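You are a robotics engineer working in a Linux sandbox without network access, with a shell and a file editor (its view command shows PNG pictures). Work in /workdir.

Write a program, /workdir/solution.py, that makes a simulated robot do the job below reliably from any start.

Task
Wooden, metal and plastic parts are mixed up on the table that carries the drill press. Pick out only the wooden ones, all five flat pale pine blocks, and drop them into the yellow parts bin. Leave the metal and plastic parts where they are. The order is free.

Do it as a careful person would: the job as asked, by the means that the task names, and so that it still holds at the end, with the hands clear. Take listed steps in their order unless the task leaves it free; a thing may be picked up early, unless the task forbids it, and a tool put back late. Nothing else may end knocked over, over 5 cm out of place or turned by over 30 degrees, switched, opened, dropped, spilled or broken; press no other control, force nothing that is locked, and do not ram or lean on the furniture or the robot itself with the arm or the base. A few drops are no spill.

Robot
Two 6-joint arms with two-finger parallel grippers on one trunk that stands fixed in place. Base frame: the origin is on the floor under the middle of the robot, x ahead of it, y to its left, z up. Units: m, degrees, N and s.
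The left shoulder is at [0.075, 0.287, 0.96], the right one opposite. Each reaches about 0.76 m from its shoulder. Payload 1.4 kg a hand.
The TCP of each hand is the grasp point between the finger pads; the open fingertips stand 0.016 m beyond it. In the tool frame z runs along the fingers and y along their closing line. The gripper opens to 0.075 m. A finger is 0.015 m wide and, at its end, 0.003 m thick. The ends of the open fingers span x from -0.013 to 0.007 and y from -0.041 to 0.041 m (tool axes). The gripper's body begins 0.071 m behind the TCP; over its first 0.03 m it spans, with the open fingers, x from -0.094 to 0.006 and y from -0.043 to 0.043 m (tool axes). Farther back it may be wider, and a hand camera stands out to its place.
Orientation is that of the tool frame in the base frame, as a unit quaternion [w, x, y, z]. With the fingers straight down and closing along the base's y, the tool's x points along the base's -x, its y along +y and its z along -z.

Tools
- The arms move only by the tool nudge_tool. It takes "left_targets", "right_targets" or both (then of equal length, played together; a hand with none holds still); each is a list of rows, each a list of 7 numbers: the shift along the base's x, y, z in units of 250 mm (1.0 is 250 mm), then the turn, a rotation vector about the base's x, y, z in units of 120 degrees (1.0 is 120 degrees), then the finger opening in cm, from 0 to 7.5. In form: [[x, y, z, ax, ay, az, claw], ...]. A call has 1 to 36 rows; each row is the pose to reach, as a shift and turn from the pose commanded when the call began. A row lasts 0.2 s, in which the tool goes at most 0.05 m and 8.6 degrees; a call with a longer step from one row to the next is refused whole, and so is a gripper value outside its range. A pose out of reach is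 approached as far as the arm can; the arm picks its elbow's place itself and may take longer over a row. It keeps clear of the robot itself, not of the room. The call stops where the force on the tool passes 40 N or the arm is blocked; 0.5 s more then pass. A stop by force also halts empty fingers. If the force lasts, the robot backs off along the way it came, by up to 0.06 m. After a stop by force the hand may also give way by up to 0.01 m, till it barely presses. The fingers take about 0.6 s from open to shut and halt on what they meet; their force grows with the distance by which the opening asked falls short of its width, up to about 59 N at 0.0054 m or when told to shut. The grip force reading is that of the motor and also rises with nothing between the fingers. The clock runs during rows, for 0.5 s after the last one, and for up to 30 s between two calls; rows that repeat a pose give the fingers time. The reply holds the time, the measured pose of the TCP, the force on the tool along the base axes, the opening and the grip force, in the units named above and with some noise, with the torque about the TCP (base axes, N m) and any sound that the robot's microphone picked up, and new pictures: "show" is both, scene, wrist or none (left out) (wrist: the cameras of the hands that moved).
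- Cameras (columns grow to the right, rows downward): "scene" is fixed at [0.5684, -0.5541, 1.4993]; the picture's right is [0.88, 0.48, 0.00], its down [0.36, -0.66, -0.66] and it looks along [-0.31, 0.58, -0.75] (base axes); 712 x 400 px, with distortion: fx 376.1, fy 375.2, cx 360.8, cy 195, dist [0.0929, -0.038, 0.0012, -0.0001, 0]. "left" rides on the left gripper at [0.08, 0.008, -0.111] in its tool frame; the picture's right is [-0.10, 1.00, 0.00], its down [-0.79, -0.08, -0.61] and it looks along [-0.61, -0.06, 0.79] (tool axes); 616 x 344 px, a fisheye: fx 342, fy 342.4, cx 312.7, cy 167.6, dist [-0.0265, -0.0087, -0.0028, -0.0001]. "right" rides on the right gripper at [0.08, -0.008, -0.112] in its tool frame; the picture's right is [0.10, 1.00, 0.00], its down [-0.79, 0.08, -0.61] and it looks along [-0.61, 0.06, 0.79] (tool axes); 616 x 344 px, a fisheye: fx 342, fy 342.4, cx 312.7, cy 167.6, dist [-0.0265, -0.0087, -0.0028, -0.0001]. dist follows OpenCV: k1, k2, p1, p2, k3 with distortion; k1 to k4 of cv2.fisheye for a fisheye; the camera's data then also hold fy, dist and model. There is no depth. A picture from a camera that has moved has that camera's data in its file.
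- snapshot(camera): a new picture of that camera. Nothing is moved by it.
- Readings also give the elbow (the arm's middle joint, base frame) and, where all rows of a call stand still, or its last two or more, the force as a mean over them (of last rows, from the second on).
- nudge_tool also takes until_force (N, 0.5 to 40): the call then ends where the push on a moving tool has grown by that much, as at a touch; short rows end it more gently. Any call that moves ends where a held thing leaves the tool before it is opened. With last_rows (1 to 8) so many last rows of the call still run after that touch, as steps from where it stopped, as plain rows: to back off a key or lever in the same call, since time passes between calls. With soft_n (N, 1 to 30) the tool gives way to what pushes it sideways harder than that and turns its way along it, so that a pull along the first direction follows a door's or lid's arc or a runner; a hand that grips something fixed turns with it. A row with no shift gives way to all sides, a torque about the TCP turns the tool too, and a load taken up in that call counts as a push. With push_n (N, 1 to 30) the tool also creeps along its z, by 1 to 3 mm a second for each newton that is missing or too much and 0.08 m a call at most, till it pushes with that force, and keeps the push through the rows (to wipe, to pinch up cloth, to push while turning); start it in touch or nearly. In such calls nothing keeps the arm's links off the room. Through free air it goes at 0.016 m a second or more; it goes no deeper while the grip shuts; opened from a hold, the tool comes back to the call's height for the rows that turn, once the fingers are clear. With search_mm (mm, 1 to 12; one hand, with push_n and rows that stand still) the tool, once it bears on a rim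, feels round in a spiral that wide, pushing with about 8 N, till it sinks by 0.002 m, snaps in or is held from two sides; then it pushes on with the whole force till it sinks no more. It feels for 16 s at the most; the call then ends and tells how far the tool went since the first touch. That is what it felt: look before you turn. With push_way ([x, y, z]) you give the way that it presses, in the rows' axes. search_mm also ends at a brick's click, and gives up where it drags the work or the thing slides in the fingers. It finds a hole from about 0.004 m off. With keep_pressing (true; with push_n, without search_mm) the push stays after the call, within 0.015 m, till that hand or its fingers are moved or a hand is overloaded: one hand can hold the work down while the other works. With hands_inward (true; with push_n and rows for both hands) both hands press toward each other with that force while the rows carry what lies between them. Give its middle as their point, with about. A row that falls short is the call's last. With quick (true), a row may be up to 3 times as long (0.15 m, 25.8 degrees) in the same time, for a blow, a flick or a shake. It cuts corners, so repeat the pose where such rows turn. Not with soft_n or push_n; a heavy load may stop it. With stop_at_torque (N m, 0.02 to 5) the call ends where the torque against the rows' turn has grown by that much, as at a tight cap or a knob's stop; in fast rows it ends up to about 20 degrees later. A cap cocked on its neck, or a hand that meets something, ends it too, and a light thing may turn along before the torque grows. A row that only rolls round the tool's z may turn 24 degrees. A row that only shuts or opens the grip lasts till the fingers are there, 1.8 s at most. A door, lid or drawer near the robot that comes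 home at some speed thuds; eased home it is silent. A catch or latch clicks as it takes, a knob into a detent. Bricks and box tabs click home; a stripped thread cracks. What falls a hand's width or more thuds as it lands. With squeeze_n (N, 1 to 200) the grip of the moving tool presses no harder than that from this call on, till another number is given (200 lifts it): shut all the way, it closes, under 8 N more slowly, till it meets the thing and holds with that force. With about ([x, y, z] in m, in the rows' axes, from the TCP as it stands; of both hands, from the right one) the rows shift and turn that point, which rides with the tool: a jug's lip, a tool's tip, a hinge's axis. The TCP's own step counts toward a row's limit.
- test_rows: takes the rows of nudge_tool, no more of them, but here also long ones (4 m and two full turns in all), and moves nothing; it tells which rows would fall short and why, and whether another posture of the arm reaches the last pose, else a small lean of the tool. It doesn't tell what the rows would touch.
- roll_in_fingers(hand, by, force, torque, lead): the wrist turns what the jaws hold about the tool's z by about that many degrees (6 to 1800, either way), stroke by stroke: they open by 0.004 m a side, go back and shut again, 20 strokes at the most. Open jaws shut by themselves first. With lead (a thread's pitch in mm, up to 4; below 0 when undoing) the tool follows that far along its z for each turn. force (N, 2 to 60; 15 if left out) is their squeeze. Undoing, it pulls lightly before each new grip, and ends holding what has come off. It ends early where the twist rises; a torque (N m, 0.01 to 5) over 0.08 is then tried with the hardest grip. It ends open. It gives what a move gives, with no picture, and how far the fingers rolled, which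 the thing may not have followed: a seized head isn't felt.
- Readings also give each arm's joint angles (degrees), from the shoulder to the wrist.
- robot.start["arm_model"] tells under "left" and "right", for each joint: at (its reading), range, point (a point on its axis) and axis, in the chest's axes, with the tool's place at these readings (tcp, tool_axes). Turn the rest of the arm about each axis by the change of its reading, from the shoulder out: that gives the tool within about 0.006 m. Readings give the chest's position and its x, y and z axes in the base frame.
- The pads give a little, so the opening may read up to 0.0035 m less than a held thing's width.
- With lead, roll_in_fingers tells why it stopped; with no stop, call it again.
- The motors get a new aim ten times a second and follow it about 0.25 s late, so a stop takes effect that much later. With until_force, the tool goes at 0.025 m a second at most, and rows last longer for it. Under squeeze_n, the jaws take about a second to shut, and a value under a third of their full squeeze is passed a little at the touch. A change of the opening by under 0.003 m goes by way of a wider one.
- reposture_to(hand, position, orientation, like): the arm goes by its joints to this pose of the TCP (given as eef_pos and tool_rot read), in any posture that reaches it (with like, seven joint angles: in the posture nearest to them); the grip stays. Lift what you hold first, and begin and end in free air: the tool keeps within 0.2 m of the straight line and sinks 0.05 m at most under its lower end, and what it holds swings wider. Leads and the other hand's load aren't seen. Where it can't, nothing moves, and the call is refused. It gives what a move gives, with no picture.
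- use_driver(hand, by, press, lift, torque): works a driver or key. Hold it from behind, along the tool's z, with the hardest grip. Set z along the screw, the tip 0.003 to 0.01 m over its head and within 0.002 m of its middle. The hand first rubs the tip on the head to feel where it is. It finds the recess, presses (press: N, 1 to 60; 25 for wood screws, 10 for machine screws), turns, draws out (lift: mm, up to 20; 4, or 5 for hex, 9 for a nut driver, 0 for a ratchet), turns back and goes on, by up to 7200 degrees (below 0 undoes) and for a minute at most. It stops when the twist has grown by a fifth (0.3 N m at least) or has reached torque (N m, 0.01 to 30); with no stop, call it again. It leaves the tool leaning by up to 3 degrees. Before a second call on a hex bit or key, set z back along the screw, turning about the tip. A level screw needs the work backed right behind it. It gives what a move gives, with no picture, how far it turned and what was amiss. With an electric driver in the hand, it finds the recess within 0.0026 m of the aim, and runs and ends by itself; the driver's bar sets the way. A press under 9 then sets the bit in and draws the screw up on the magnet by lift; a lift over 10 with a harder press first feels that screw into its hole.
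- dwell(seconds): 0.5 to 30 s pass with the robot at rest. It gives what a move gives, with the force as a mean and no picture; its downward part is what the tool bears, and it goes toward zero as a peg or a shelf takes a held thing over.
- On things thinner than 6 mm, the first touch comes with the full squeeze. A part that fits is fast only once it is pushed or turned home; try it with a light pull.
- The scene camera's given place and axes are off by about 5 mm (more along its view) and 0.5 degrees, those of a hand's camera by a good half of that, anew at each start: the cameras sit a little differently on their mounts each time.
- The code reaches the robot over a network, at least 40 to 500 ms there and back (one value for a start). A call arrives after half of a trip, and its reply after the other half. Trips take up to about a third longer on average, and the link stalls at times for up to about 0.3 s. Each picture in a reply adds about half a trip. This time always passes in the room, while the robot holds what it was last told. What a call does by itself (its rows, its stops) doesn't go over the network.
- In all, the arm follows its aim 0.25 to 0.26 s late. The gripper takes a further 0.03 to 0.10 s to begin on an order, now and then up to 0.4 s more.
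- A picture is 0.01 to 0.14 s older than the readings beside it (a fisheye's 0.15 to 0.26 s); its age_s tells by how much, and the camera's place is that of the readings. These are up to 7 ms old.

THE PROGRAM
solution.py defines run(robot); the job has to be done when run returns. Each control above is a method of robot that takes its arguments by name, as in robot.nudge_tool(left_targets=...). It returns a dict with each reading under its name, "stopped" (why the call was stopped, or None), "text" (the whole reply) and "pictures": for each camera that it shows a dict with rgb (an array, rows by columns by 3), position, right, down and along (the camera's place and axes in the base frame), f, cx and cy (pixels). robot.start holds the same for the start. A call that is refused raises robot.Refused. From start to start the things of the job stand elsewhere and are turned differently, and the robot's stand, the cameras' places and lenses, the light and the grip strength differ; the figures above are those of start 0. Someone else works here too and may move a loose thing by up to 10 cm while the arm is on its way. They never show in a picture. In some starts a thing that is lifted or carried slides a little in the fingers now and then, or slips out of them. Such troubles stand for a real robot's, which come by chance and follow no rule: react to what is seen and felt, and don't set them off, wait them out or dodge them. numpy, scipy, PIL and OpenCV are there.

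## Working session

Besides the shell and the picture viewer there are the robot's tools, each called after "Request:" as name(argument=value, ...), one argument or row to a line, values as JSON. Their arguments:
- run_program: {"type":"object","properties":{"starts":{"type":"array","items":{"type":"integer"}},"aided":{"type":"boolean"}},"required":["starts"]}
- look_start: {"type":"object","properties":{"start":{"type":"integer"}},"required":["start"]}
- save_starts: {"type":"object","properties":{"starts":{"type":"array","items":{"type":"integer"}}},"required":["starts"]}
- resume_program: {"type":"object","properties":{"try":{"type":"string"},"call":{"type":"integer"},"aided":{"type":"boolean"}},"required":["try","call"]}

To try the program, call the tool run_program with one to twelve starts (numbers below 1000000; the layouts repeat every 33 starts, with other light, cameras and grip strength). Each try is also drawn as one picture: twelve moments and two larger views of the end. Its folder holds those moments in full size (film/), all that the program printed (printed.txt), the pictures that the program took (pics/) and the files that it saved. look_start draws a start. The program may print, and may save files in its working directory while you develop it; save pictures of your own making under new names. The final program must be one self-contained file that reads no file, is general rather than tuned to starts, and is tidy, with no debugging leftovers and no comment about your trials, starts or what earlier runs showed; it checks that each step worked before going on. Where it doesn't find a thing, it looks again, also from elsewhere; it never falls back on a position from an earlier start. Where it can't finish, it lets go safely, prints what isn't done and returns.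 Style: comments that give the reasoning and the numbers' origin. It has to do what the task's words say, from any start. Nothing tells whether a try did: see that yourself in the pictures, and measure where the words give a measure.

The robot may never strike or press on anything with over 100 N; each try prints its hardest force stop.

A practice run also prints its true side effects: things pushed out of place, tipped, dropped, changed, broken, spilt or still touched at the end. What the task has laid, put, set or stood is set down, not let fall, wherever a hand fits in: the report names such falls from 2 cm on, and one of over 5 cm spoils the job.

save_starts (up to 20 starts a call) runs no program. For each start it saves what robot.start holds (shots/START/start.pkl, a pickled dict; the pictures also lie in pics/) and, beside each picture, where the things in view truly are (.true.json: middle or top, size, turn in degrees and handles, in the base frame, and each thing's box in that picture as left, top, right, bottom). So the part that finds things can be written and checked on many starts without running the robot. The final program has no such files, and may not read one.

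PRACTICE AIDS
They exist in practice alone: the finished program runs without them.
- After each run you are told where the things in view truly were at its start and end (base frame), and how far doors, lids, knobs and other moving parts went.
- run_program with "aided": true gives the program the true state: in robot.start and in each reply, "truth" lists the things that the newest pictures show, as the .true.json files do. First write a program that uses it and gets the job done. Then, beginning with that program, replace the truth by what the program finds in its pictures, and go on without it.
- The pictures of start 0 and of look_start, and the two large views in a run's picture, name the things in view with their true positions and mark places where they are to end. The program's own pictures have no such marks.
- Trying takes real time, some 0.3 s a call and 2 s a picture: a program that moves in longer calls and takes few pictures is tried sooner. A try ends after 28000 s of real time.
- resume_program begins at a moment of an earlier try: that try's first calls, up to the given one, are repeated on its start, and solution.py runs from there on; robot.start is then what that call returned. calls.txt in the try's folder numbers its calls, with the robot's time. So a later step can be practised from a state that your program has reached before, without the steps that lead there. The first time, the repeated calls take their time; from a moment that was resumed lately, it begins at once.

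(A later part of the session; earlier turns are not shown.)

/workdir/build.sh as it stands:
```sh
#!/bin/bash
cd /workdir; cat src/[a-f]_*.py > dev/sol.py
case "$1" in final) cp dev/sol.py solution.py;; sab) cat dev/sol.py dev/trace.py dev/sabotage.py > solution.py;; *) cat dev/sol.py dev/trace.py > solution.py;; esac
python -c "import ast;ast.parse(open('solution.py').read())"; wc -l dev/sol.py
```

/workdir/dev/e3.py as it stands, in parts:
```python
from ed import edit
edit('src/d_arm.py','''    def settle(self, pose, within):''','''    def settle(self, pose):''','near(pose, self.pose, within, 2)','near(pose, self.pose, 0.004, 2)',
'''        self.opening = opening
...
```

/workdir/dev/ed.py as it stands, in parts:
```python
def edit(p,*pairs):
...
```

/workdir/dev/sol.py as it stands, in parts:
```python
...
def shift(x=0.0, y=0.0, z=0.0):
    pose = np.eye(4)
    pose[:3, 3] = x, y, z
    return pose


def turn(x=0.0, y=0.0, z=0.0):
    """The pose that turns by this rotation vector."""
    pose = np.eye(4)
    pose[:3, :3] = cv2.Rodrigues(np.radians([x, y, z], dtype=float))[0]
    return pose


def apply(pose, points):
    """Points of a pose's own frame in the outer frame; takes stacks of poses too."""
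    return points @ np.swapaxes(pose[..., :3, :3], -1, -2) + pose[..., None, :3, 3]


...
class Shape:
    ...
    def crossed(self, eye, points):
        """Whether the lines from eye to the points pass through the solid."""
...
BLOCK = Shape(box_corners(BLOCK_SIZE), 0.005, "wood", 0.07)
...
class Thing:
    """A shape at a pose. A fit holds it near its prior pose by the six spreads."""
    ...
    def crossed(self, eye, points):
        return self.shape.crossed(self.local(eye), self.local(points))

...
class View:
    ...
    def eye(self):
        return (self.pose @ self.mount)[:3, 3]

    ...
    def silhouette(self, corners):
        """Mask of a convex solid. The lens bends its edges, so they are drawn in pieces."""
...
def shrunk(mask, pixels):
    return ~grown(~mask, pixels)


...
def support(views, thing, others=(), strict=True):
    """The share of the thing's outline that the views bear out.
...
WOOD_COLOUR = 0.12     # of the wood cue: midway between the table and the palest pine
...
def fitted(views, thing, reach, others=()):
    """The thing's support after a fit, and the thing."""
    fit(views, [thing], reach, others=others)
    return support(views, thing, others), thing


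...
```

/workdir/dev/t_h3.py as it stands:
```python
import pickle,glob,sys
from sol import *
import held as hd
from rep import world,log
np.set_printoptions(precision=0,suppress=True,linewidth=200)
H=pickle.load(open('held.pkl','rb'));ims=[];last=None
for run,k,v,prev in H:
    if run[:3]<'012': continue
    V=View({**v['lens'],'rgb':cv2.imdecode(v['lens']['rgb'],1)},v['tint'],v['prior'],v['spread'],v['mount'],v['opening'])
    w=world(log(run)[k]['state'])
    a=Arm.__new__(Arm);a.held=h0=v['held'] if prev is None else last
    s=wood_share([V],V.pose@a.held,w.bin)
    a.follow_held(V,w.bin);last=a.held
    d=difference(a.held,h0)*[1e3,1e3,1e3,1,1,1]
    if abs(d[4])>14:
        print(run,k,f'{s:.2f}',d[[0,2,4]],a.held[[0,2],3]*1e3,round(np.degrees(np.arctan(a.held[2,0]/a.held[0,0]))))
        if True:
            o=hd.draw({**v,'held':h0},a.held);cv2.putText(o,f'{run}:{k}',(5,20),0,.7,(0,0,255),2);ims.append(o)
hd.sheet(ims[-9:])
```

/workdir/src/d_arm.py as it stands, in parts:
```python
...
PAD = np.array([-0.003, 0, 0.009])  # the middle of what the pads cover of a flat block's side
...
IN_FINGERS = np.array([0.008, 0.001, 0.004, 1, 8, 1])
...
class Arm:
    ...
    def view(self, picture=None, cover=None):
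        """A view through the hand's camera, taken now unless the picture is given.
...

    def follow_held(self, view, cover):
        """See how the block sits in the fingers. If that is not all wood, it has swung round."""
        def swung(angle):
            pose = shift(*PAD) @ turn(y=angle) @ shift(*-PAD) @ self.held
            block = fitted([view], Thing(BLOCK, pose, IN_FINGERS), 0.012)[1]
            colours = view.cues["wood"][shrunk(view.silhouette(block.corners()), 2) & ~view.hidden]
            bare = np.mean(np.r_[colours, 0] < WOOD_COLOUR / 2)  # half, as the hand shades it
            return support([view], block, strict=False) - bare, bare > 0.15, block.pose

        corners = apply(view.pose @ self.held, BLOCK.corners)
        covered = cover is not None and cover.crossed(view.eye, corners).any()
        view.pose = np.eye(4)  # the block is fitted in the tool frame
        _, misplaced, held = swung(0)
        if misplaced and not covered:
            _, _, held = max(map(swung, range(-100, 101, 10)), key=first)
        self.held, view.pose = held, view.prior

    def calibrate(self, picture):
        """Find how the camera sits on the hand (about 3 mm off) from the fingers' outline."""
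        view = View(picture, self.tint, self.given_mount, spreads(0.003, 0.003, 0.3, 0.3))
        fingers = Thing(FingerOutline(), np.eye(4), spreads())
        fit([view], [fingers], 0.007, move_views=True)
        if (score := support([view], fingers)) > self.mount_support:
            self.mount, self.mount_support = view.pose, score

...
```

View /workdir/pics/z.png

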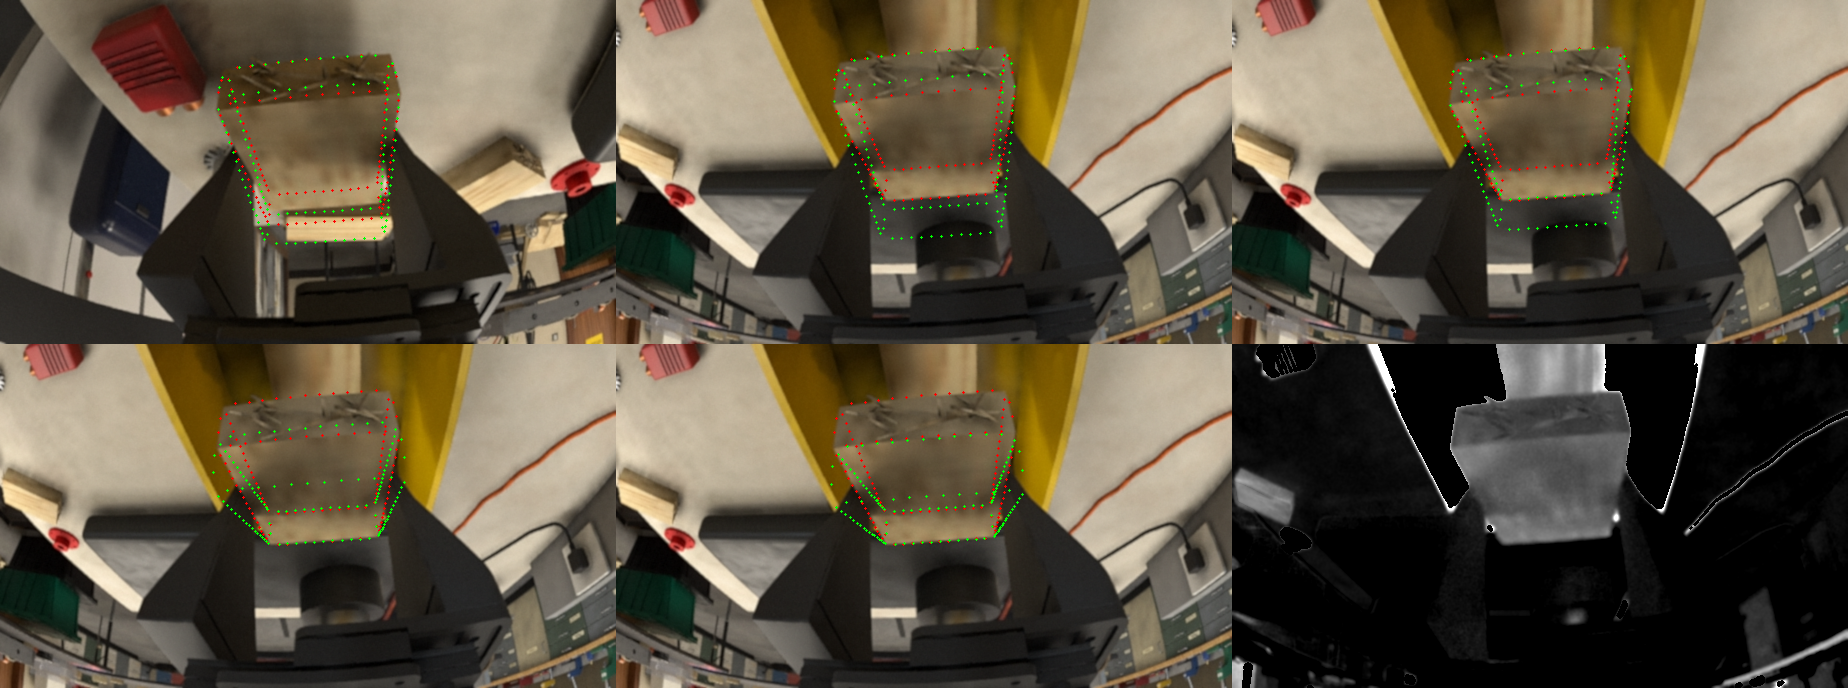

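```bash
cd /workdir/dev && export OPENBLAS_NUM_THREADS=1 && python - <<'E'
from ed import edit
edit('src/d_arm.py',
('    def follow_held(','    def calibrate('),
'''    def follow_held(self, view, cover):
        """See how the block sits in the fingers.

        If that place is not all wood, it may have swung round between the pads. This is
        believed where a third of its outline bears it out, net of what is not wood there.
        """
        def swung(angle):
            pose = shift(*PAD) @ turn(y=angle) @ shift(*-PAD) @ self.held
            block = fitted([view], Thing(BLOCK, pose, IN_FINGERS), 0.012)[1]
            colours = view.cues["wood"][shrunk(view.silhouette(block.corners()), 2) & ~view.hidden]
            bare = np.mean(np.r_[colours, 0] < WOOD_COLOUR / 2)  # half, as the hand shades it
            return support([view], block, strict=False) - bare, bare, block.pose

        corners = apply(view.pose @ self.held, BLOCK.corners)
        covered = cover is not None and cover.crossed(view.eye, corners).any()
        view.pose = np.eye(4)  # the block is fitted in the tool frame
        _, bare, held = swung(0)
        if bare > 0.15 and not covered:
            score, _, pose = max(map(swung, range(-100, 101, 10)), key=first)
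            held = pose if score > 1 / 3 else held
        self.held, view.pose = held, view.prior

''')
E
cd .. && ./build.sh && awk 'length>100 {print FILENAME": "FNR}' src/*.py; cd dev && python t_h3.py; cat trace.py | head -70; cat sabotage.py
```

```text
1906 dev/sol.py
018_start140 5 0.09 [34. 36. 63.] [ 0. 43.] -65
018_start140 17 1.00 [16.  0. 19.] [11. 48.] -85


import pickle, time, traceback
np.set_printoptions(precision=1, suppress=True, linewidth=220)
LOG, TXT, TRUTH = [], [], [None]
def _mm(pose): return (tool_numbers(pose) * [1e3, 1e3, 1e3, 1, 1, 1]).round().astype(int).tolist()
def _th(t): return (*(t.pose[:2, 3] * 1e3).round().astype(int).tolist(), round(heading(t.pose)), *([f"z{t.pose[2, 3] * 1e3:.0f}", *np.degrees(np.arcsin(t.pose[2, :2].clip(-1, 1))).round().astype(int).tolist()] if t.spread[3] > 1 or t.shape is BLOCK and t.pose[2,3]>.722 else []))
def _wrap(cls, name, before=None, after=None):
    old = getattr(cls, name)
    def new(self, *a, **k):
        c = before(self, *a, **k) if before else None
        r = None
        try:
            r = old(self, *a, **k)
            return r
        finally:
            if after: after(self, c, r, *a, **k)
    setattr(cls, name, new)
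def _sent(arm, c, res, commands, **k):
    r = arm.reply; s = arm.side
    TXT.append(" ".join(map(str, (f"  {r['time']:6.1f} {s[0]} n{len(commands):2d} at", _mm(arm.pose), "lag", (difference(arm.read_pose, commands[-1])[:3] * 1e3).round().astype(int).tolist(),
          "F", r[s + "_contact_force"], "w", r[s + "_width"], r["stopped"] or "",
          {k: v for k, v in r.items() if not k.startswith(("left_", "right_", "chest", "left joints", "right joints")) and k not in ("stopped", "text", "time", "truth", "pictures")} or ""))))
def _view(v, picture, tint, pose, spread, mount=np.eye(4), opening=None): v.tint, v.opening = tint, opening
def _before_update(w, views, **k): return pickle.dumps({k: ([(t.pose) for t in x] if k in ("blocks", "seen") else x.pose if isinstance(x, Thing) else x) for k, x in vars(w).items()})
def _updated(w, state, seen, views, tumbled=False):
    seen = w.seen
    def lens(v): return {**v.lens, "rgb": cv2.imencode(".png", v.lens["rgb"])[1]}
    LOG.append(dict(state=state, tumbled=tumbled, truth=TRUTH[-1], after=_before_update(w, views), views=[dict(lens=lens(v), pose=v.pose, prior=v.prior, spread=v.spread, mount=v.mount, tint=v.tint, opening=v.opening, **getattr(v, "extra", {})) for v in views]))
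    v = views[0]
    held = getattr(v, "extra", {}).get("held")
    TXT.append(f" look {len(LOG) - 1} corr {difference(v.pose, v.prior) * [1e3, 1e3, 1e3, 1, 1, 1]} seen {[_th(b) for b in seen or []]} kept {[_th(b) for b in w.blocks if b not in (seen or [])]} marks {[_th(b) for b in w.things[len(w.blocks):]]} parts {[(p[:2, 3] * 1e3).round().astype(int).tolist() for p, _ in w.parts if p[1, 3] < .25]}"
               + ("" if held is None else f" held {held[:3, 3] * 1e3} {np.degrees(np.arctan(held[2, 0] / held[0, 0])):.0f}"))
def _armview(arm, c, v, *a, **k):
    if v is not None: v.extra = dict(side=arm.side, read=arm.read_pose, held=arm.held, joints=arm.reply[arm.side + "_joint angles"], time=arm.reply["time"])
def _watched(w, before, r, view):
    SCENES.append(dict(before=before, after=w.bin.pose, table=w.table, blocks=[b.pose for b in w.blocks], lens={**view.lens, "rgb": cv2.imencode(".png", view.lens["rgb"])[1]}, pose=view.pose, tint=view.tint))
    if apart(before, w.bin.pose) > 0 or not w.bin_is_sure: TXT.append(f" SCENE bin {_th(w.bin)} sure {w.bin_is_sure}")
SCENES = []
_wrap(Workplace, "watch_bin", lambda w, v: w.bin.pose, _watched)
_wrap(Arm, "send", after=_sent); _wrap(View, "__init__", _view); _wrap(Workplace, "update", _before_update, _updated); _wrap(Arm, "view", after=_armview)
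for _n in ("survey", "pick", "store", "hand_over", "slide", "find_again", "withdraw"):
    _wrap(Job, _n, lambda j, *a, _n=_n, **k: TXT.append(f"{_n.upper()} {[x.side if isinstance(x, Arm) else _th(x) if isinstance(x, Thing) else '' for x in a]}"))
_wrap(Setback, "__init__", lambda e, *a: TXT.append(f"SETBACK {a}"))
_run = run
_print, _said = print, set()
def print(*a):
    if a not in _said if all(isinstance(x, str) for x in a) else str(a) not in _said: _print(*a)
    _said.update([str(a)] + ([a] if all(isinstance(x, str) for x in a) else []))
def run(robot):
    class Spy:
        def __getattr__(s, n): return getattr(robot, n)
        def snapshot(s, **k):
            r = robot.snapshot(**k); TRUTH.append(r.get("truth")); return r
    try:
        _run(Spy())
    finally:
        pickle.dump(LOG, open("log.pkl", "wb")); pickle.dump(SCENES, open("scenes.pkl", "wb")); open("trace.txt", "w").write("\n".join(TXT) + "\n"); print("cpu", round(time.process_time()), "looks", len(LOG))


# Development only: provoke the situations that the recovery code has to deal with.
_store = Job.store
_plan = []
def _drop_at(job, arm, xy, height, why):
    TXT.append(f"SABOTAGE {why}")
    best = None
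    for dyaw in (0, 20, -20, 45, -45):
        for pitch in (None, -24, -36):
            n = tool_numbers(arm.pose); n[3] += dyaw; n[4] = 0
            if pitch is not None: n[5] = pitch
            g = tool_poses(n)
            g[:2, 3] += xy - (g @ arm.held)[:2, 3]
            g = raised(g, job.place.table + height - lowest_point(g, arm.hand))
            if best is None and arm.reach_left(g) > 0.01 and arm.room_left(g, job.place.boxes(), hand_spheres(FULL_OPENING)) > 0.005: best = g
    if best is None:
        TXT.append("SABOTAGE not reachable"); return
    job.travel(arm, best)
    arm.set_fingers(FULL_OPENING); arm.move(raised(best, 0.02)); arm.set_fingers(0)
    raise Setback("sabotage: " + why)
def _sab_store(job, arm):
    w = job.place
    if not hasattr(job, "todo"):
        rng = np.random.default_rng(int(abs(job.robot.start["left_eef_pos"][0]) * 1e4))
        job.rng = rng
        job.todo = ["block"] + list(rng.permutation(["bin", "part", "rim", "inside", "base", "block"]))
        job.skip = False
    rng = job.rng
    if job.todo and not job.skip:
        what = job.todo.pop(0); job.skip = rng.random() < 0.5
        here = arm.pose
        if what == "bin":
            TXT.append("SABOTAGE bin"); w.bin = Thing(BIN, shift(rng.uniform(-.02, .02), 0.08) @ w.bin.pose, KNOWN_PLACE); job.skip = True
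            job.travel(arm, raised(arm.pose, 0.09))
        elif what == "block" and w.blocks:
            b = min(w.blocks, key=lambda b: apart(b.pose, w.bin.pose)); a = rng.uniform(0, 3.14)
            _drop_at(job, arm, b.pose[:2, 3] + rng.uniform(0.02, 0.055) * np.array([np.cos(a), np.sin(a)]), 0.045, what)
        elif what == "part" and w.parts:
            p = min((p for p, _ in w.parts if p[1, 3] < 0.03), key=lambda p: apart(p, w.bin.pose))
            _drop_at(job, arm, p[:2, 3] + [0.035, 0], 0.04, what)
        elif what == "rim":
            _drop_at(job, arm, w.bin.pose[:2, 3] + [0.03, -0.08], 0.115, what)
        elif what == "inside":
            _drop_at(job, arm, w.bin.pose[:2, 3] + [0.0, -0.03], 0.115, what)
        elif what == "base":
            _drop_at(job, arm, np.array([w.press.pose[0, 3] - 0.114 - rng.uniform(0, 0.02), w.bin.pose[1, 3] - 0.16]), 0.055, what)
    n = job.in_bin
    _store(job, arm)
    job.skip = False
Job.store = _sab_store
```

Request:
run_program(
  starts=[140,141,148,149,150,151,165,166],
  aided=true,
)

```text
start 140: the program ran to its end; ended at 423 s after 260 calls; force stops 0; side effects: none; picture: runs/019_start140/film.png
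truly, at the start (base frame, m): pine blank middle [0.297, -0.227, 0.709], turned 11.0 degrees; parts bin middle [0.346, 0.191, 0.745], turned -80.0 degrees; pine blank middle [0.35, 0.02, 0.709], turned 93.0 degrees; pine blank middle [0.381, -0.108, 0.709], turned -82.0 degrees; pine blank middle [0.462, -0.222, 0.709], turned 19.0 degrees; pine blank middle [0.458, 0.034, 0.709], turned -120.0 degrees; sprocket middle [0.28, -0.13, 0.707], turned 90.0 degrees; battery connector middle [0.28, -0.03, 0.708], turned 90.0 degrees; wheel hub middle [0.57, -0.21, 0.709], turned 90.0 degrees; drill press cord middle [0.479, 0.405, 0.706]; drill bit middle [0.65, -0.04, 1.209], turned to 0.0 degrees (shut 0.0, open 360.0)
truly, at the end (base frame, m): pine blank middle [0.395, 0.201, 0.751], turned -170.0 degrees; parts bin middle [0.346, 0.191, 0.745], turned -80.0 degrees; pine blank middle [0.307, 0.186, 0.713], turned -170.0 degrees; pine blank middle [0.398, 0.2, 0.732], turned 9.0 degrees; pine blank middle [0.302, 0.187, 0.732], turned 17.0 degrees; pine blank middle [0.397, 0.199, 0.713], turned -172.0 degrees; drill press plug middle [0.34, 0.555, 0.772], turned 0.0 degrees; drill press cord middle [0.479, 0.405, 0.706]; sprocket middle [0.28, -0.13, 0.707], turned 90.0 degrees; belt sander plug middle [0.58, 0.555, 0.772], turned 0.0 degrees
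truly, parts that move: drill bit turns from 0 (shut) to 360 (open) degrees: 0 at the start, 0 to 0 on the way, 0 at the end
Setback: a block is no longer where it was.
Done: all five blocks are in the bin.
cpu 32 looks 47

start 141: the program ran to its end; ended at 437 s after 314 calls; force stops 0; side effects: none; picture: runs/019_start141/film.png
truly, at the start (base frame, m): pine blank middle [0.4, -0.274, 0.709], turned 90.0 degrees; parts bin middle [0.41, 0.083, 0.745], turned -88.0 degrees; pine blank middle [0.4, -0.074, 0.709], turned 93.0 degrees; pine blank middle [0.4, -0.174, 0.709], turned 85.0 degrees; pine blank middle [0.523, -0.233, 0.709], turned -71.0 degrees; pine blank middle [0.483, -0.088, 0.709], turned 97.0 degrees; sprocket middle [0.33, -0.224, 0.707], turned 90.0 degrees; battery connector middle [0.33, -0.124, 0.708], turned 90.0 degrees; wheel hub middle [0.62, -0.304, 0.709], turned 90.0 degrees
truly, at the end (base frame, m): pine blank middle [0.361, 0.084, 0.732], turned -178.0 degrees; parts bin middle [0.41, 0.083, 0.745], turned -88.0 degrees; pine blank middle [0.464, 0.083, 0.732], turned -178.0 degrees; pine blank middle [0.466, 0.08, 0.751], turned 11.0 degrees; pine blank middle [0.373, 0.085, 0.713], turned 3.0 degrees; drill press plug middle [0.39, 0.505, 0.772], turned 0.0 degrees; sprocket middle [0.33, -0.224, 0.707], turned 90.0 degrees; drill press cord middle [0.529, 0.355, 0.706]; battery connector middle [0.33, -0.124, 0.708], turned 90.0 degrees; belt sander plug middle [0.63, 0.505, 0.772], turned 0.0 degrees
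truly, parts that move: drill bit turns from 0 (shut) to 360 (open) degrees: 0 at the start, 0 to 0 on the way, 0 at the end
Setback: stopped in row 7 (left hand): the held thing left the tool; the commanded pose is now the measured one.
Done: all five blocks are in the bin.
cpu 45 looks 53

start 148: the program ran to its end; ended at 558 s after 334 calls; force stops 0; side effects: none; picture: runs/019_start148/film.png
truly, at the start (base frame, m): pine blank middle [0.459, -0.187, 0.709], turned 102.0 degrees; parts bin middle [0.49, 0.184, 0.745], turned 90.0 degrees; pine blank middle [0.391, 0.051, 0.709], turned -14.0 degrees; pine blank middle [0.45, -0.076, 0.709], turned 85.0 degrees; pine blank middle [0.556, -0.096, 0.709], turned 103.0 degrees; pine blank middle [0.563, 0.051, 0.709], turned 174.0 degrees; sprocket middle [0.38, -0.126, 0.707], turned 90.0 degrees; battery connector middle [0.38, -0.026, 0.708], turned 90.0 degrees
truly, at the end (base frame, m): pine blank middle [0.533, 0.187, 0.732], turned -175.0 degrees; parts bin middle [0.49, 0.184, 0.745], turned 90.0 degrees; pine blank middle [0.439, 0.187, 0.732], turned 0.0 degrees; pine blank middle [0.436, 0.186, 0.751], turned 180.0 degrees; drill press plug middle [0.44, 0.555, 0.772], turned 0.0 degrees; sprocket middle [0.38, -0.126, 0.707], turned 90.0 degrees; drill press cord middle [0.579, 0.405, 0.706]; vacuum cleaner power button middle [-0.065, -0.48, 0.72], slid to -0.0 (shut 0.0, open 0.002)
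truly, parts that move: vacuum cleaner power button slides from 0 (shut) to 2 (open) mm: -0 at the start, -0 to -0 on the way, -0 at the end; drill bit turns from 0 (shut) to 360 (open) degrees: 0 at the start, 0 to 0 on the way, 0 at the end
Setback: stopped in row 4 (right hand): the held thing left the tool; the commanded pose is now the measured one.
Done: all five blocks are in the bin.
cpu 42 looks 54

start 149: the program ran to its end; ended at 542 s after 373 calls; force stops 0; side effects: none; picture: runs/019_start149/film.png
truly, at the start (base frame, m): pine blank middle [0.4, -0.222, 0.709], turned 90.0 degrees; parts bin middle [0.398, 0.161, 0.745], turned 80.0 degrees; pine blank middle [0.344, 0.01, 0.709], turned -20.0 degrees; pine blank middle [0.4, -0.122, 0.709], turned 85.0 degrees; pine blank middle [0.49, -0.229, 0.709], turned -103.0 degrees; pine blank middle [0.509, -0.013, 0.709], turned -176.0 degrees; sprocket middle [0.33, -0.172, 0.707], turned 90.0 degrees; battery connector middle [0.33, -0.072, 0.708], turned 90.0 degrees; wheel hub middle [0.62, -0.252, 0.709], turned 90.0 degrees
truly, at the end (base frame, m): pine blank middle [0.354, 0.171, 0.732], turned 170.0 degrees; parts bin middle [0.399, 0.161, 0.745], turned 80.0 degrees; pine blank middle [0.35, 0.174, 0.713], turned -9.0 degrees; pine blank middle [0.438, 0.156, 0.713], turned 171.0 degrees; pine blank middle [0.444, 0.155, 0.732], turned -10.0 degrees; pine blank middle [0.339, 0.172, 0.751], turned 171.0 degrees; drill press plug middle [0.39, 0.555, 0.772], turned 0.0 degrees; sprocket middle [0.33, -0.172, 0.707], turned 90.0 degrees; drill press cord middle [0.529, 0.405, 0.706]; battery connector middle [0.33, -0.072, 0.708], turned 90.0 degrees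; belt sander plug middle [0.63, 0.555, 0.772], turned 0.0 degrees
truly, parts that move: drill bit turns from 0 (shut) to 360 (open) degrees: 0 at the start, 0 to 0 on the way, 0 at the end
Setback: a block is no longer where it was.
Done: all five blocks are in the bin.
cpu 61 looks 71

start 150: the program ran to its end; ended at 431 s after 287 calls; force stops 0; side effects: none; picture: runs/019_start150/film.png
truly, at the start (base frame, m): pine blank middle [0.38, -0.29, 0.709], turned 10.0 degrees; parts bin middle [0.443, 0.112, 0.745], turned 84.0 degrees; pine blank middle [0.4, -0.037, 0.709], turned 93.0 degrees; pine blank middle [0.415, -0.17, 0.709], turned -86.0 degrees; pine blank middle [0.545, -0.265, 0.709], turned 88.0 degrees; pine blank middle [0.511, -0.036, 0.709], turned -36.0 degrees; sprocket middle [0.33, -0.187, 0.707], turned 90.0 degrees; battery connector middle [0.33, -0.087, 0.708], turned 90.0 degrees; wheel hub middle [0.62, -0.267, 0.709], turned 90.0 degrees
truly, at the end (base frame, m): pine blank middle [0.494, 0.105, 0.732], turned -6.0 degrees; parts bin middle [0.445, 0.112, 0.745], turned 84.0 degrees; pine blank middle [0.397, 0.117, 0.751], turned 174.0 degrees; drill press plug middle [0.39, 0.505, 0.772], turned 0.0 degrees; sprocket middle [0.33, -0.187, 0.707], turned 90.0 degrees; drill press cord middle [0.529, 0.355, 0.706]; battery connector middle [0.33, -0.087, 0.708], turned 90.0 degrees; belt sander plug middle [0.63, 0.505, 0.772], turned 0.0 degrees
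truly, parts that move: drill bit turns from 0 (shut) to 360 (open) degrees: 0 at the start, 0 to 0 on the way, 0 at the end
Done: all five blocks are in the bin.
cpu 28 looks 43

start 151: the program ran to its end; ended at 462 s after 321 calls; force stops 0; side effects: none; picture: runs/019_start151/film.png
truly, at the start (base frame, m): pine blank middle [0.388, -0.25, 0.709], turned -8.0 degrees; parts bin middle [0.408, 0.167, 0.745], turned -81.0 degrees; pine blank middle [0.346, 0.024, 0.709], turned 3.0 degrees; pine blank middle [0.458, -0.134, 0.709], turned -92.0 degrees; pine blank middle [0.538, -0.17, 0.709], turned -88.0 degrees; pine blank middle [0.519, 0.022, 0.709], turned -163.0 degrees; sprocket middle [0.33, -0.172, 0.707], turned 90.0 degrees; battery connector middle [0.33, -0.072, 0.708], turned 90.0 degrees; wheel hub middle [0.62, -0.252, 0.709], turned 90.0 degrees
truly, at the end (base frame, m): pine blank middle [0.458, 0.172, 0.751], turned 9.0 degrees; parts bin middle [0.407, 0.167, 0.745], turned -81.0 degrees; pine blank middle [0.366, 0.16, 0.713], turned 8.0 degrees; pine blank middle [0.452, 0.174, 0.732], turned 9.0 degrees; pine blank middle [0.359, 0.16, 0.732], turned 9.0 degrees; pine blank middle [0.457, 0.177, 0.713], turned -169.0 degrees; drill press plug middle [0.39, 0.555, 0.772], turned 0.0 degrees; sprocket middle [0.33, -0.172, 0.707], turned 90.0 degrees; drill press cord middle [0.529, 0.405, 0.706]; battery connector middle [0.33, -0.072, 0.708], turned 90.0 degrees; belt sander plug middle [0.63, 0.555, 0.772], turned 0.0 degrees
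Setback: a block is no longer where it was.
Done: all five blocks are in the bin.
cpu 35 looks 52

start 165: the program ran to its end; ended at 371 s after 264 calls; force stops 0; side effects: none; picture: runs/019_start165/film.png
truly, at the start (base frame, m): pine blank middle [0.346, -0.241, 0.709], turned 172.0 degrees; parts bin middle [0.44, 0.186, 0.745], turned 90.0 degrees; pine blank middle [0.447, 0.049, 0.709], turned -44.0 degrees; pine blank middle [0.4, -0.074, 0.709], turned 85.0 degrees; pine blank middle [0.5, -0.219, 0.709], turned 79.0 degrees; pine blank middle [0.504, -0.074, 0.709], turned 9.0 degrees; sprocket middle [0.33, -0.124, 0.707], turned 90.0 degrees; battery connector middle [0.33, -0.024, 0.708], turned 90.0 degrees; wheel hub middle [0.62, -0.204, 0.709], turned 90.0 degrees
truly, at the end (base frame, m): pine blank middle [0.394, 0.192, 0.751], turned -180.0 degrees; parts bin middle [0.44, 0.186, 0.745], turned 90.0 degrees; pine blank middle [0.399, 0.183, 0.713], turned 1.0 degrees; pine blank middle [0.392, 0.189, 0.732], turned -179.0 degrees; pine blank middle [0.492, 0.185, 0.741], turned -180.0 degrees; pine blank middle [0.485, 0.184, 0.723], turned 0.0 degrees; drill press plug middle [0.39, 0.555, 0.772], turned 0.0 degrees; drill press cord middle [0.529, 0.405, 0.706]; sprocket middle [0.33, -0.124, 0.707], turned 90.0 degrees; belt sander plug middle [0.63, 0.555, 0.772], turned 0.0 degrees
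Done: all five blocks are in the bin.
cpu 29 looks 41

start 166: the program ran to its end; ended at 391 s after 293 calls; force stops 0; side effects: none; picture: runs/019_start166/film.png
truly, at the start (base frame, m): pine blank middle [0.39, -0.192, 0.709], turned 5.0 degrees; parts bin middle [0.496, 0.161, 0.745], turned -85.0 degrees; pine blank middle [0.45, 0.023, 0.709], turned 93.0 degrees; pine blank middle [0.45, -0.077, 0.709], turned 85.0 degrees; pine blank middle [0.552, -0.203, 0.709], turned 71.0 degrees; pine blank middle [0.535, -0.084, 0.709], turned -89.0 degrees; battery connector middle [0.38, -0.027, 0.708], turned 90.0 degrees; sprocket middle [0.38, -0.127, 0.707], turned 90.0 degrees
truly, at the end (base frame, m): pine blank middle [0.517, 0.178, 0.751], turned 3.0 degrees; parts bin middle [0.459, 0.174, 0.745], turned -86.0 degrees; pine blank middle [0.423, 0.169, 0.713], turned -175.0 degrees; pine blank middle [0.413, 0.171, 0.732], turned -176.0 degrees; pine blank middle [0.517, 0.175, 0.732], turned 1.0 degrees; drill press plug middle [0.44, 0.555, 0.772], turned 0.0 degrees; sprocket middle [0.38, -0.127, 0.707], turned 90.0 degrees; drill press cord middle [0.579, 0.405, 0.706]
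truly, parts that move: vacuum cleaner power button slides from 0 (shut) to 2 (open) mm: -0 at the start, -0 to -0 on the way, -0 at the end
Done: all five blocks are in the bin.
cpu 31 looks 45
```

```bash
cd /workdir && grep -n "SCENE\|^[A-Z]" runs/019_start166/trace.txt | head -30; grep -o "look [0-9]* \|marks \[([^)]*)" runs/019_start166/trace.txt | paste - - | head -12; sed -n 1,30p runs/019_start166/trace.txt | cut -c1-170; ls runs/019_start166
```

```text
2:SURVEY []
6:PICK ['left', (442, 25, 92)]
9: SCENE bin (448, 175, -176) sure True
22:STORE ['left']
39:PICK ['left', (443, -77, 85)]
54:STORE ['left']
70:PICK ['right', (528, -83, 91)]
85:HAND_OVER ['right']
96:PICK ['left', (469, -61, 120)]
112:STORE ['left']
127:PICK ['right', (546, -204, 71)]
143:HAND_OVER ['right']
154:PICK ['left', (469, -81, 120)]
170:STORE ['left']
184:SLIDE ['right', (386, -193, 5)]
204:PICK ['right', (426, -211, 4)]
218:HAND_OVER ['right']
230:PICK ['left', (470, 0, 0)]
245:STORE ['left']
257:SURVEY []
270:WITHDRAW []
look 0 	marks [(483, 161, -174)
look 1 	marks [(482, 161, -175)
look 2 	marks [(450, 174, -177)
look 3 	marks [(450, 174, -177)
look 4 	marks [(450, 174, -177)
look 5 	marks [(450, 175, -177)
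look 6 	marks [(450, 175, -177)
look 7 	marks [(450, 175, -177)
look 8 	marks [(450, 175, -177)
look 9 	marks [(450, 175, -177)
look 10 	marks [(451, 174, -177)
look 11 	marks [(452, 175, -177)
 look 0 corr [-2.5  0.5 -0.7 -0.6 -1.3  0.3] seen [(381, -193, 5), (525, -84, 91), (543, -203, 71), (441, -77, 86), (441, 24, 92)] kept [] marks [(483, 161, -174)] parts 
SURVEY []
     5.8 l n18 at [267, 409, 974, 0, 0, -12] lag [-3, -1, -1] F [-2.4, -1.6, -1.0] w 0.0749  
     8.9 r n12 at [330, -199, 975, 25, 0, -27] lag [0, 1, 0] F [2.9, 2.2, 1.9] w 0.0749  
 look 1 corr [-3.3 -1.5  0.9  0.  -0.3 -0.2] seen [(544, -203, 70), (526, -84, 91), (442, 25, 92), (442, -77, 86)] kept [(381, -193, 5)] marks [(482, 161, -175), (744, 76
PICK ['left', (442, 25, 92)]
    13.1 r n12 at [269, -410, 974, 0, 0, -12] lag [-1, 0, -1] F [-2.3, 2.3, -2.5] w 0.0749  
    17.8 l n20 at [442, 48, 818, -87, 0, 0] lag [1, 0, 4] F [-5.7, 5.1, 1.3] w 0.0749  
 SCENE bin (448, 175, -176) sure True
 look 2 corr [-5.6  0.2 -8.9 -0.1  0.4  1.1] seen [(442, -76, 86), (442, 24, 93)] kept [(544, -203, 70), (526, -84, 91), (381, -193, 5)] marks [(450, 174, -177), (744, 76
    21.0 l n 7 at [441, 28, 753, -87, 0, 0] lag [-1, 2, 4] F [-5.5, 5.3, 0.5] w 0.0749  
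 look 3 corr [-1.6  0.2 -0.9  0.3  0.1  0.1] seen [(442, 24, 93), (442, -76, 86)] kept [(544, -203, 70), (526, -84, 91), (381, -193, 5)] marks [(450, 174, -177), (744, 76
    22.9 l n 2 at [443, 25, 745, -87, 0, -1] lag [2, -1, 6] F [-1.5, 2.0, 1.2] w 0.0749  
    23.9 l n 2 at [442, 28, 732, -87, 0, 0] lag [2, 0, 5] F [-10.2, 7.9, 2.4] w 0.0749  
    25.0 l n 2 at [440, 28, 725, -87, 0, 1] lag [0, 0, 4] F [-4.1, 3.4, 0.6] w 0.0749  
    26.0 l n 2 at [443, 26, 721, -87, 0, 0] lag [1, 0, 5] F [-5.1, 3.7, 1.6] w 0.0749  
    27.1 l n 2 at [444, 25, 714, -87, 1, 0] lag [2, -2, 6] F [1.6, -2.0, 0.3] w 0.0749  
    28.3 l n 2 at [444, 25, 714, -87, 0, 0] lag [2, -2, 6] F [-2.5, 3.1, 1.7] w 0.0595  
    29.8 l n 4 at [438, 30, 739, -87, -1, 1] lag [-4, 3, -10] F [0.1, -0.4, -2.6] w 0.0595  
 look 4 corr [ 0.1 -0.2 -0.1 -0.  -0.   0. ] seen [] kept [(442, -76, 86), (544, -203, 70), (526, -84, 91), (381, -193, 5)] marks [(450, 174, -177), (744, 76, 90)] parts 
    31.6 l n 2 at [434, 33, 764, -87, -2, 2] lag [-4, 3, -11] F [0.7, -0.2, -2.0] w 0.0595  
STORE ['left']
    37.4 l n23 at [482, 175, 835, 3, 0, -17] lag [-3, -1, -7] F [4.5, -2.3, -0.7] w 0.0595  
 look 5 corr [-2.4  2.4 -2.4 -0.1 -0.8 -0.3] seen [(527, -84, 91), (443, -77, 85), (544, -204, 70)] kept [(381, -193, 5)] marks [(450, 175, -177), (744, 76, 90)] parts [[
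    39.3 l n 1 at [482, 177, 838, 3, 0, -18] lag [-6, -1, -9] F [-5.6, 1.2, -3.2] w 0.0595  
    40.2 l n 1 at [487, 177, 845, 3, 0, -18] lag [-4, -1, -6] F [-5.9, 2.6, -2.2] w 0.0595  
    41.2 l n 2 at [493, 175, 843, 3, 0, -20] lag [0, -3, 6] F [1.4, -0.5, 1.1] w 0.0595  
    42.3 l n 2 at [489, 178, 815, 3, 0, -18] lag [-1, -2, 3] F [-2.8, 1.1, 2.1] w 0.0595  
    43.3 l n 2 at [491, 178, 804, 3, 0, -18] lag [-2, -1, 3] F [-2.7, 0.1, 1.5] w 0.0595  
    44.3 l n 2 at [497, 176, 793, 3, 0, -19] lag [1, -2, 5] F [0.2, -0.6, 1.1] w 0.0595  
calls.txt
film
film.png
log.pkl
pics
printed.txt
scenes.pkl
solution.py
trace.txt
```

```bash
cd /workdir && cp -r src src_v5a && ./build.sh sab
```

```text
1906 dev/sol.py
```

Request:
run_program(
  starts=[167,168,169,170,171,172],
  aided=true,
)

```text
start 167: the program ran to its end; ended at 990 s after 590 calls; force stops 0; side effects: none; picture: runs/020_start167/film.png
truly, at the start (base frame, m): pine blank middle [0.357, -0.263, 0.709], turned 24.0 degrees; parts bin middle [0.44, 0.14, 0.745], turned 90.0 degrees; pine blank middle [0.429, 0.001, 0.709], turned 93.0 degrees; pine blank middle [0.4, -0.12, 0.709], turned 85.0 degrees; pine blank middle [0.488, -0.19, 0.709], turned -96.0 degrees; pine blank middle [0.533, -0.071, 0.709], turned 66.0 degrees; sprocket middle [0.33, -0.17, 0.707], turned 90.0 degrees; battery connector middle [0.33, -0.07, 0.708], turned 90.0 degrees; wheel hub middle [0.62, -0.25, 0.709], turned 90.0 degrees
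truly, at the end (base frame, m): pine blank middle [0.386, 0.141, 0.732], turned 2.0 degrees; parts bin middle [0.44, 0.14, 0.745], turned 90.0 degrees; pine blank middle [0.396, 0.142, 0.751], turned 0.0 degrees; pine blank middle [0.386, 0.141, 0.713], turned 180.0 degrees; pine blank middle [0.477, 0.095, 0.734], turned 3.0 degrees; pine blank middle [0.481, 0.145, 0.713], turned 1.0 degrees; drill press plug middle [0.39, 0.505, 0.772], turned 0.0 degrees; sprocket middle [0.33, -0.17, 0.707], turned 90.0 degrees; drill press cord middle [0.529, 0.355, 0.706]; belt sander plug middle [0.63, 0.505, 0.772], turned 0.0 degrees; battery connector middle [0.33, -0.07, 0.708], turned 90.0 degrees
truly, parts that move: drill bit turns from 0 (shut) to 360 (open) degrees: 0 at the start, 0 to 0 on the way, 0 at the end
Setback: stopped in row 2 (left hand): the held thing left the tool; the commanded pose is now the measured one.
Setback: stopped in row 4 (left hand): the held thing left the tool; the commanded pose is now the measured one.
Setback: sabotage: block.
Setback: the bin is not seen under the hand.
Setback: something lies where a block was to go.
Setback: sabotage: inside.
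Setback: stopped in row 8 (left hand): the held thing left the tool; the commanded pose is now the measured one.
Setback: there is no room to grip a block.
Setback: a block is no longer where it was.
Setback: sabotage: part.
Setback: sabotage: rim.
Done: all five blocks are in the bin.
cpu 99 looks 90

start 168: the program ran to its end; ended at 543 s after 305 calls; force stops 0; side effects: none; picture: runs/020_start168/film.png
truly, at the start (base frame, m): pine blank middle [0.426, -0.277, 0.709], turned -95.0 degrees; parts bin middle [0.39, 0.131, 0.745], turned 90.0 degrees; pine blank middle [0.329, 0.015, 0.709], turned 0.0 degrees; pine blank middle [0.35, -0.129, 0.709], turned 85.0 degrees; pine blank middle [0.456, -0.129, 0.709], turned -167.0 degrees; pine blank middle [0.457, -0.018, 0.709], turned -76.0 degrees; sprocket middle [0.28, -0.179, 0.707], turned 90.0 degrees; battery connector middle [0.28, -0.079, 0.708], turned 90.0 degrees; wheel hub middle [0.57, -0.259, 0.709], turned 90.0 degrees; drill bit middle [0.65, -0.09, 1.209], turned to 0.0 degrees (shut 0.0, open 360.0)
truly, at the end (base frame, m): pine blank middle [0.337, 0.154, 0.751], turned 7.0 degrees; parts bin middle [0.388, 0.157, 0.745], turned 97.0 degrees; pine blank middle [0.336, 0.153, 0.713], turned 7.0 degrees; pine blank middle [0.428, 0.163, 0.732], turned -172.0 degrees; pine blank middle [0.337, 0.149, 0.732], turned 8.0 degrees; pine blank middle [0.427, 0.16, 0.713], turned 7.0 degrees; drill press plug middle [0.34, 0.505, 0.772], turned 0.0 degrees; drill press cord middle [0.479, 0.355, 0.706]; sprocket middle [0.28, -0.179, 0.707], turned 90.0 degrees; belt sander plug middle [0.58, 0.505, 0.772], turned 0.0 degrees; battery connector middle [0.28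, -0.079, 0.708], turned 90.0 degrees; wheel hub middle [0.57, -0.259, 0.709], turned 90.0 degrees
truly, parts that move: drill bit turns from 0 (shut) to 360 (open) degrees: 0 at the start, 0 to 0 on the way, 0 at the end
Setback: there is no free path.
Setback: sabotage: part.
Done: all five blocks are in the bin.
cpu 48 looks 50

start 169: the program ran to its end; ended at 1000 s after 588 calls; force stops 0; side effects: none; picture: runs/020_start169/film.png
truly, at the start (base frame, m): pine blank middle [0.475, -0.289, 0.709], turned 14.0 degrees; parts bin middle [0.414, 0.11, 0.745], turned 90.0 degrees; pine blank middle [0.359, -0.005, 0.709], turned -3.0 degrees; pine blank middle [0.374, -0.15, 0.709], turned 85.0 degrees; pine blank middle [0.484, -0.2, 0.709], turned -180.0 degrees; pine blank middle [0.476, -0.08, 0.709], turned 40.0 degrees; battery connector middle [0.304, -0.1, 0.708], turned 90.0 degrees; sprocket middle [0.304, -0.2, 0.707], turned 90.0 degrees
truly, at the end (base frame, m): pine blank middle [0.449, 0.123, 0.713], turned 0.0 degrees; parts bin middle [0.409, 0.119, 0.745], turned 88.0 degrees; pine blank middle [0.358, 0.121, 0.713], turned -1.0 degrees; pine blank middle [0.463, 0.075, 0.749], turned 27.0 degrees; pine blank middle [0.355, 0.122, 0.751], turned 168.0 degrees; pine blank middle [0.354, 0.121, 0.732], turned 178.0 degrees; drill press plug middle [0.34, 0.505, 0.772], turned 0.0 degrees; sprocket middle [0.304, -0.2, 0.707], turned 90.0 degrees; drill press cord middle [0.479, 0.355, 0.706]; belt sander plug middle [0.58, 0.505, 0.772], turned 0.0 degrees; battery connector middle [0.304, -0.1, 0.708], turned 90.0 degrees; wheel hub middle [0.594, -0.28, 0.709], turned 90.0 degrees
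truly, parts that move: drill bit turns from 0 (shut) to 360 (open) degrees: 0 at the start, 0 to 0 on the way, 0 at the end
Setback: sabotage: block.
Setback: a block is no longer where it was.
Setback: there is no room to grip a block.
Setback: there is no room to slide a block.
Setback: sabotage: inside.
Setback: sabotage: part.
Setback: a block does not go into the bin.
Setback: sabotage: rim.
Done: all five blocks are in the bin.
cpu 105 looks 93

start 170: the program ran to its end; ended at 874 s after 579 calls; force stops 0; side effects: drill block is still touched; picture: runs/020_start170/film.png
truly, at the start (base frame, m): pine blank middle [0.386, -0.223, 0.709], turned -126.0 degrees; parts bin middle [0.44, 0.18, 0.745], turned 90.0 degrees; pine blank middle [0.4, 0.02, 0.709], turned 93.0 degrees; pine blank middle [0.4, -0.08, 0.709], turned 85.0 degrees; pine blank middle [0.516, -0.183, 0.709], turned 50.0 degrees; pine blank middle [0.491, -0.015, 0.709], turned -110.0 degrees; sprocket middle [0.33, -0.13, 0.707], turned 90.0 degrees; battery connector middle [0.33, -0.03, 0.708], turned 90.0 degrees; wheel hub middle [0.62, -0.21, 0.709], turned 90.0 degrees; drill bit middle [0.7, -0.04, 1.209], turned to 0.0 degrees (shut 0.0, open 360.0)
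truly, at the end (base frame, m): pine blank middle [0.422, -0.133, 0.709], turned -101.0 degrees; parts bin middle [0.408, 0.15, 0.745], turned 92.0 degrees; pine blank middle [0.449, 0.15, 0.723], turned -178.0 degrees; pine blank middle [0.516, -0.183, 0.709], turned 50.0 degrees; pine blank middle [0.357, 0.149, 0.732], turned -178.0 degrees; sprocket middle [0.33, -0.13, 0.707], turned 90.0 degrees; battery connector middle [0.323, -0.031, 0.708], turned 97.0 degrees; wheel hub middle [0.62, -0.21, 0.709], turned 90.0 degrees; drill press plug middle [0.39, 0.555, 0.772], turned 0.0 degrees; drill press cord middle [0.529, 0.405, 0.706]; belt sander plug middle [0.63, 0.555, 0.772], turned 0.0 degrees
truly, parts that move: drill bit turns from 0 (shut) to 360 (open) degrees: 0 at the start, 0 to 0 on the way, 0 at the end
Setback: sabotage: block.
Setback: a block is no longer where it was.
Setback: the hand does not come to rest over a block.
Setback: there is no room to grip a block.
Setback: sabotage: part.
Setback: sabotage: rim.
Setback: something lies where a block was to go.
Not done: 3 of the blocks are in the bin, 1 still on the table, and 0 could not be found.
cpu 68 looks 57

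start 171: the program ran to its end; ended at 506 s after 374 calls; force stops 0; side effects: none; picture: runs/020_start171/film.png
truly, at the start (base frame, m): pine blank middle [0.327, -0.271, 0.709], turned 110.0 degrees; parts bin middle [0.373, 0.122, 0.745], turned 101.0 degrees; pine blank middle [0.35, -0.026, 0.709], turned 93.0 degrees; pine blank middle [0.35, -0.126, 0.709], turned 85.0 degrees; pine blank middle [0.468, -0.24, 0.709], turned 23.0 degrees; pine blank middle [0.458, -0.071, 0.709], turned 159.0 degrees; sprocket middle [0.28, -0.176, 0.707], turned 90.0 degrees; battery connector middle [0.28, -0.076, 0.708], turned 90.0 degrees; wheel hub middle [0.57, -0.256, 0.709], turned 90.0 degrees; drill bit middle [0.65, -0.09, 1.209], turned to 0.0 degrees (shut 0.0, open 360.0); drill press cord middle [0.479, 0.355, 0.706]
truly, at the end (base frame, m): pine blank middle [0.325, 0.122, 0.732], turned -75.0 degrees; parts bin middle [0.373, 0.122, 0.745], turned 101.0 degrees; pine blank middle [0.314, 0.11, 0.751], turned -170.0 degrees; pine blank middle [0.319, 0.11, 0.713], turned -160.0 degrees; pine blank middle [0.313, 0.11, 0.77], turned 10.0 degrees; pine blank middle [0.413, 0.13, 0.713], turned -168.0 degrees; drill press plug middle [0.34, 0.505, 0.772], turned 0.0 degrees; drill press cord middle [0.479, 0.355, 0.706]; sprocket middle [0.28, -0.176, 0.707], turned 90.0 degrees; belt sander plug middle [0.58, 0.505, 0.772], turned 0.0 degrees; battery connector middle [0.28, -0.076, 0.708], turned 90.0 degrees; wheel hub middle [0.57, -0.256, 0.709], turned 90.0 degrees
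truly, parts that move: drill bit turns from 0 (shut) to 360 (open) degrees: 0 at the start, 0 to 0 on the way, 0 at the end
Setback: sabotage: block.
Setback: there is no room to grip a block.
Setback: sabotage: inside.
Setback: a block is no longer where it was.
Setback: the bin is not seen under the hand.
Done: all five blocks are in the bin.
cpu 60 looks 66

start 172: the program ran to its end; ended at 583 s after 395 calls; force stops 0; side effects: none; picture: runs/020_start172/film.png
truly, at the start (base frame, m): pine blank middle [0.318, -0.292, 0.709], turned -180.0 degrees; parts bin middle [0.398, 0.106, 0.745], turned -53.0 degrees; pine blank middle [0.35, -0.077, 0.709], turned 93.0 degrees; pine blank middle [0.35, -0.177, 0.709], turned 85.0 degrees; pine blank middle [0.467, -0.252, 0.709], turned 151.0 degrees; pine blank middle [0.462, -0.135, 0.709], turned -3.0 degrees; sprocket middle [0.28, -0.227, 0.707], turned 90.0 degrees; battery connector middle [0.28, -0.127, 0.708], turned 90.0 degrees; wheel hub middle [0.57, -0.307, 0.709], turned 90.0 degrees; drill bit middle [0.65, -0.09, 1.209], turned to 0.0 degrees (shut 0.0, open 360.0)
truly, at the end (base frame, m): pine blank middle [0.446, 0.138, 0.751], turned 44.0 degrees; parts bin middle [0.397, 0.107, 0.745], turned -53.0 degrees; pine blank middle [0.439, 0.138, 0.732], turned -145.0 degrees; pine blank middle [0.358, 0.079, 0.732], turned -144.0 degrees; pine blank middle [0.369, 0.08, 0.713], turned 37.0 degrees; drill press plug middle [0.34, 0.505, 0.772], turned 0.0 degrees; sprocket middle [0.28, -0.227, 0.707], turned 90.0 degrees; drill press cord middle [0.479, 0.355, 0.706]; battery connector middle [0.28, -0.127, 0.708], turned 90.0 degrees; belt sander plug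 middle [0.58, 0.505, 0.772], turned 0.0 degrees; wheel hub middle [0.57, -0.307, 0.709], turned 90.0 degrees
truly, parts that move: drill bit turns from 0 (shut) to 360 (open) degrees: 0 at the start, 0 to 0 on the way, 0 at the end
Setback: sabotage: block.
Setback: sabotage: rim.
Setback: a block is no longer where it was.
Setback: there is no free path.
Setback: stopped in row 4 (left hand): the held thing left the tool; the commanded pose is now the measured one.
Setback: stopped in row 8 (left hand): the held thing left the tool; the commanded pose is now the measured one.
Setback: the hand does not come to rest over the bin.
Done: all five blocks are in the bin.
cpu 59 looks 70
```

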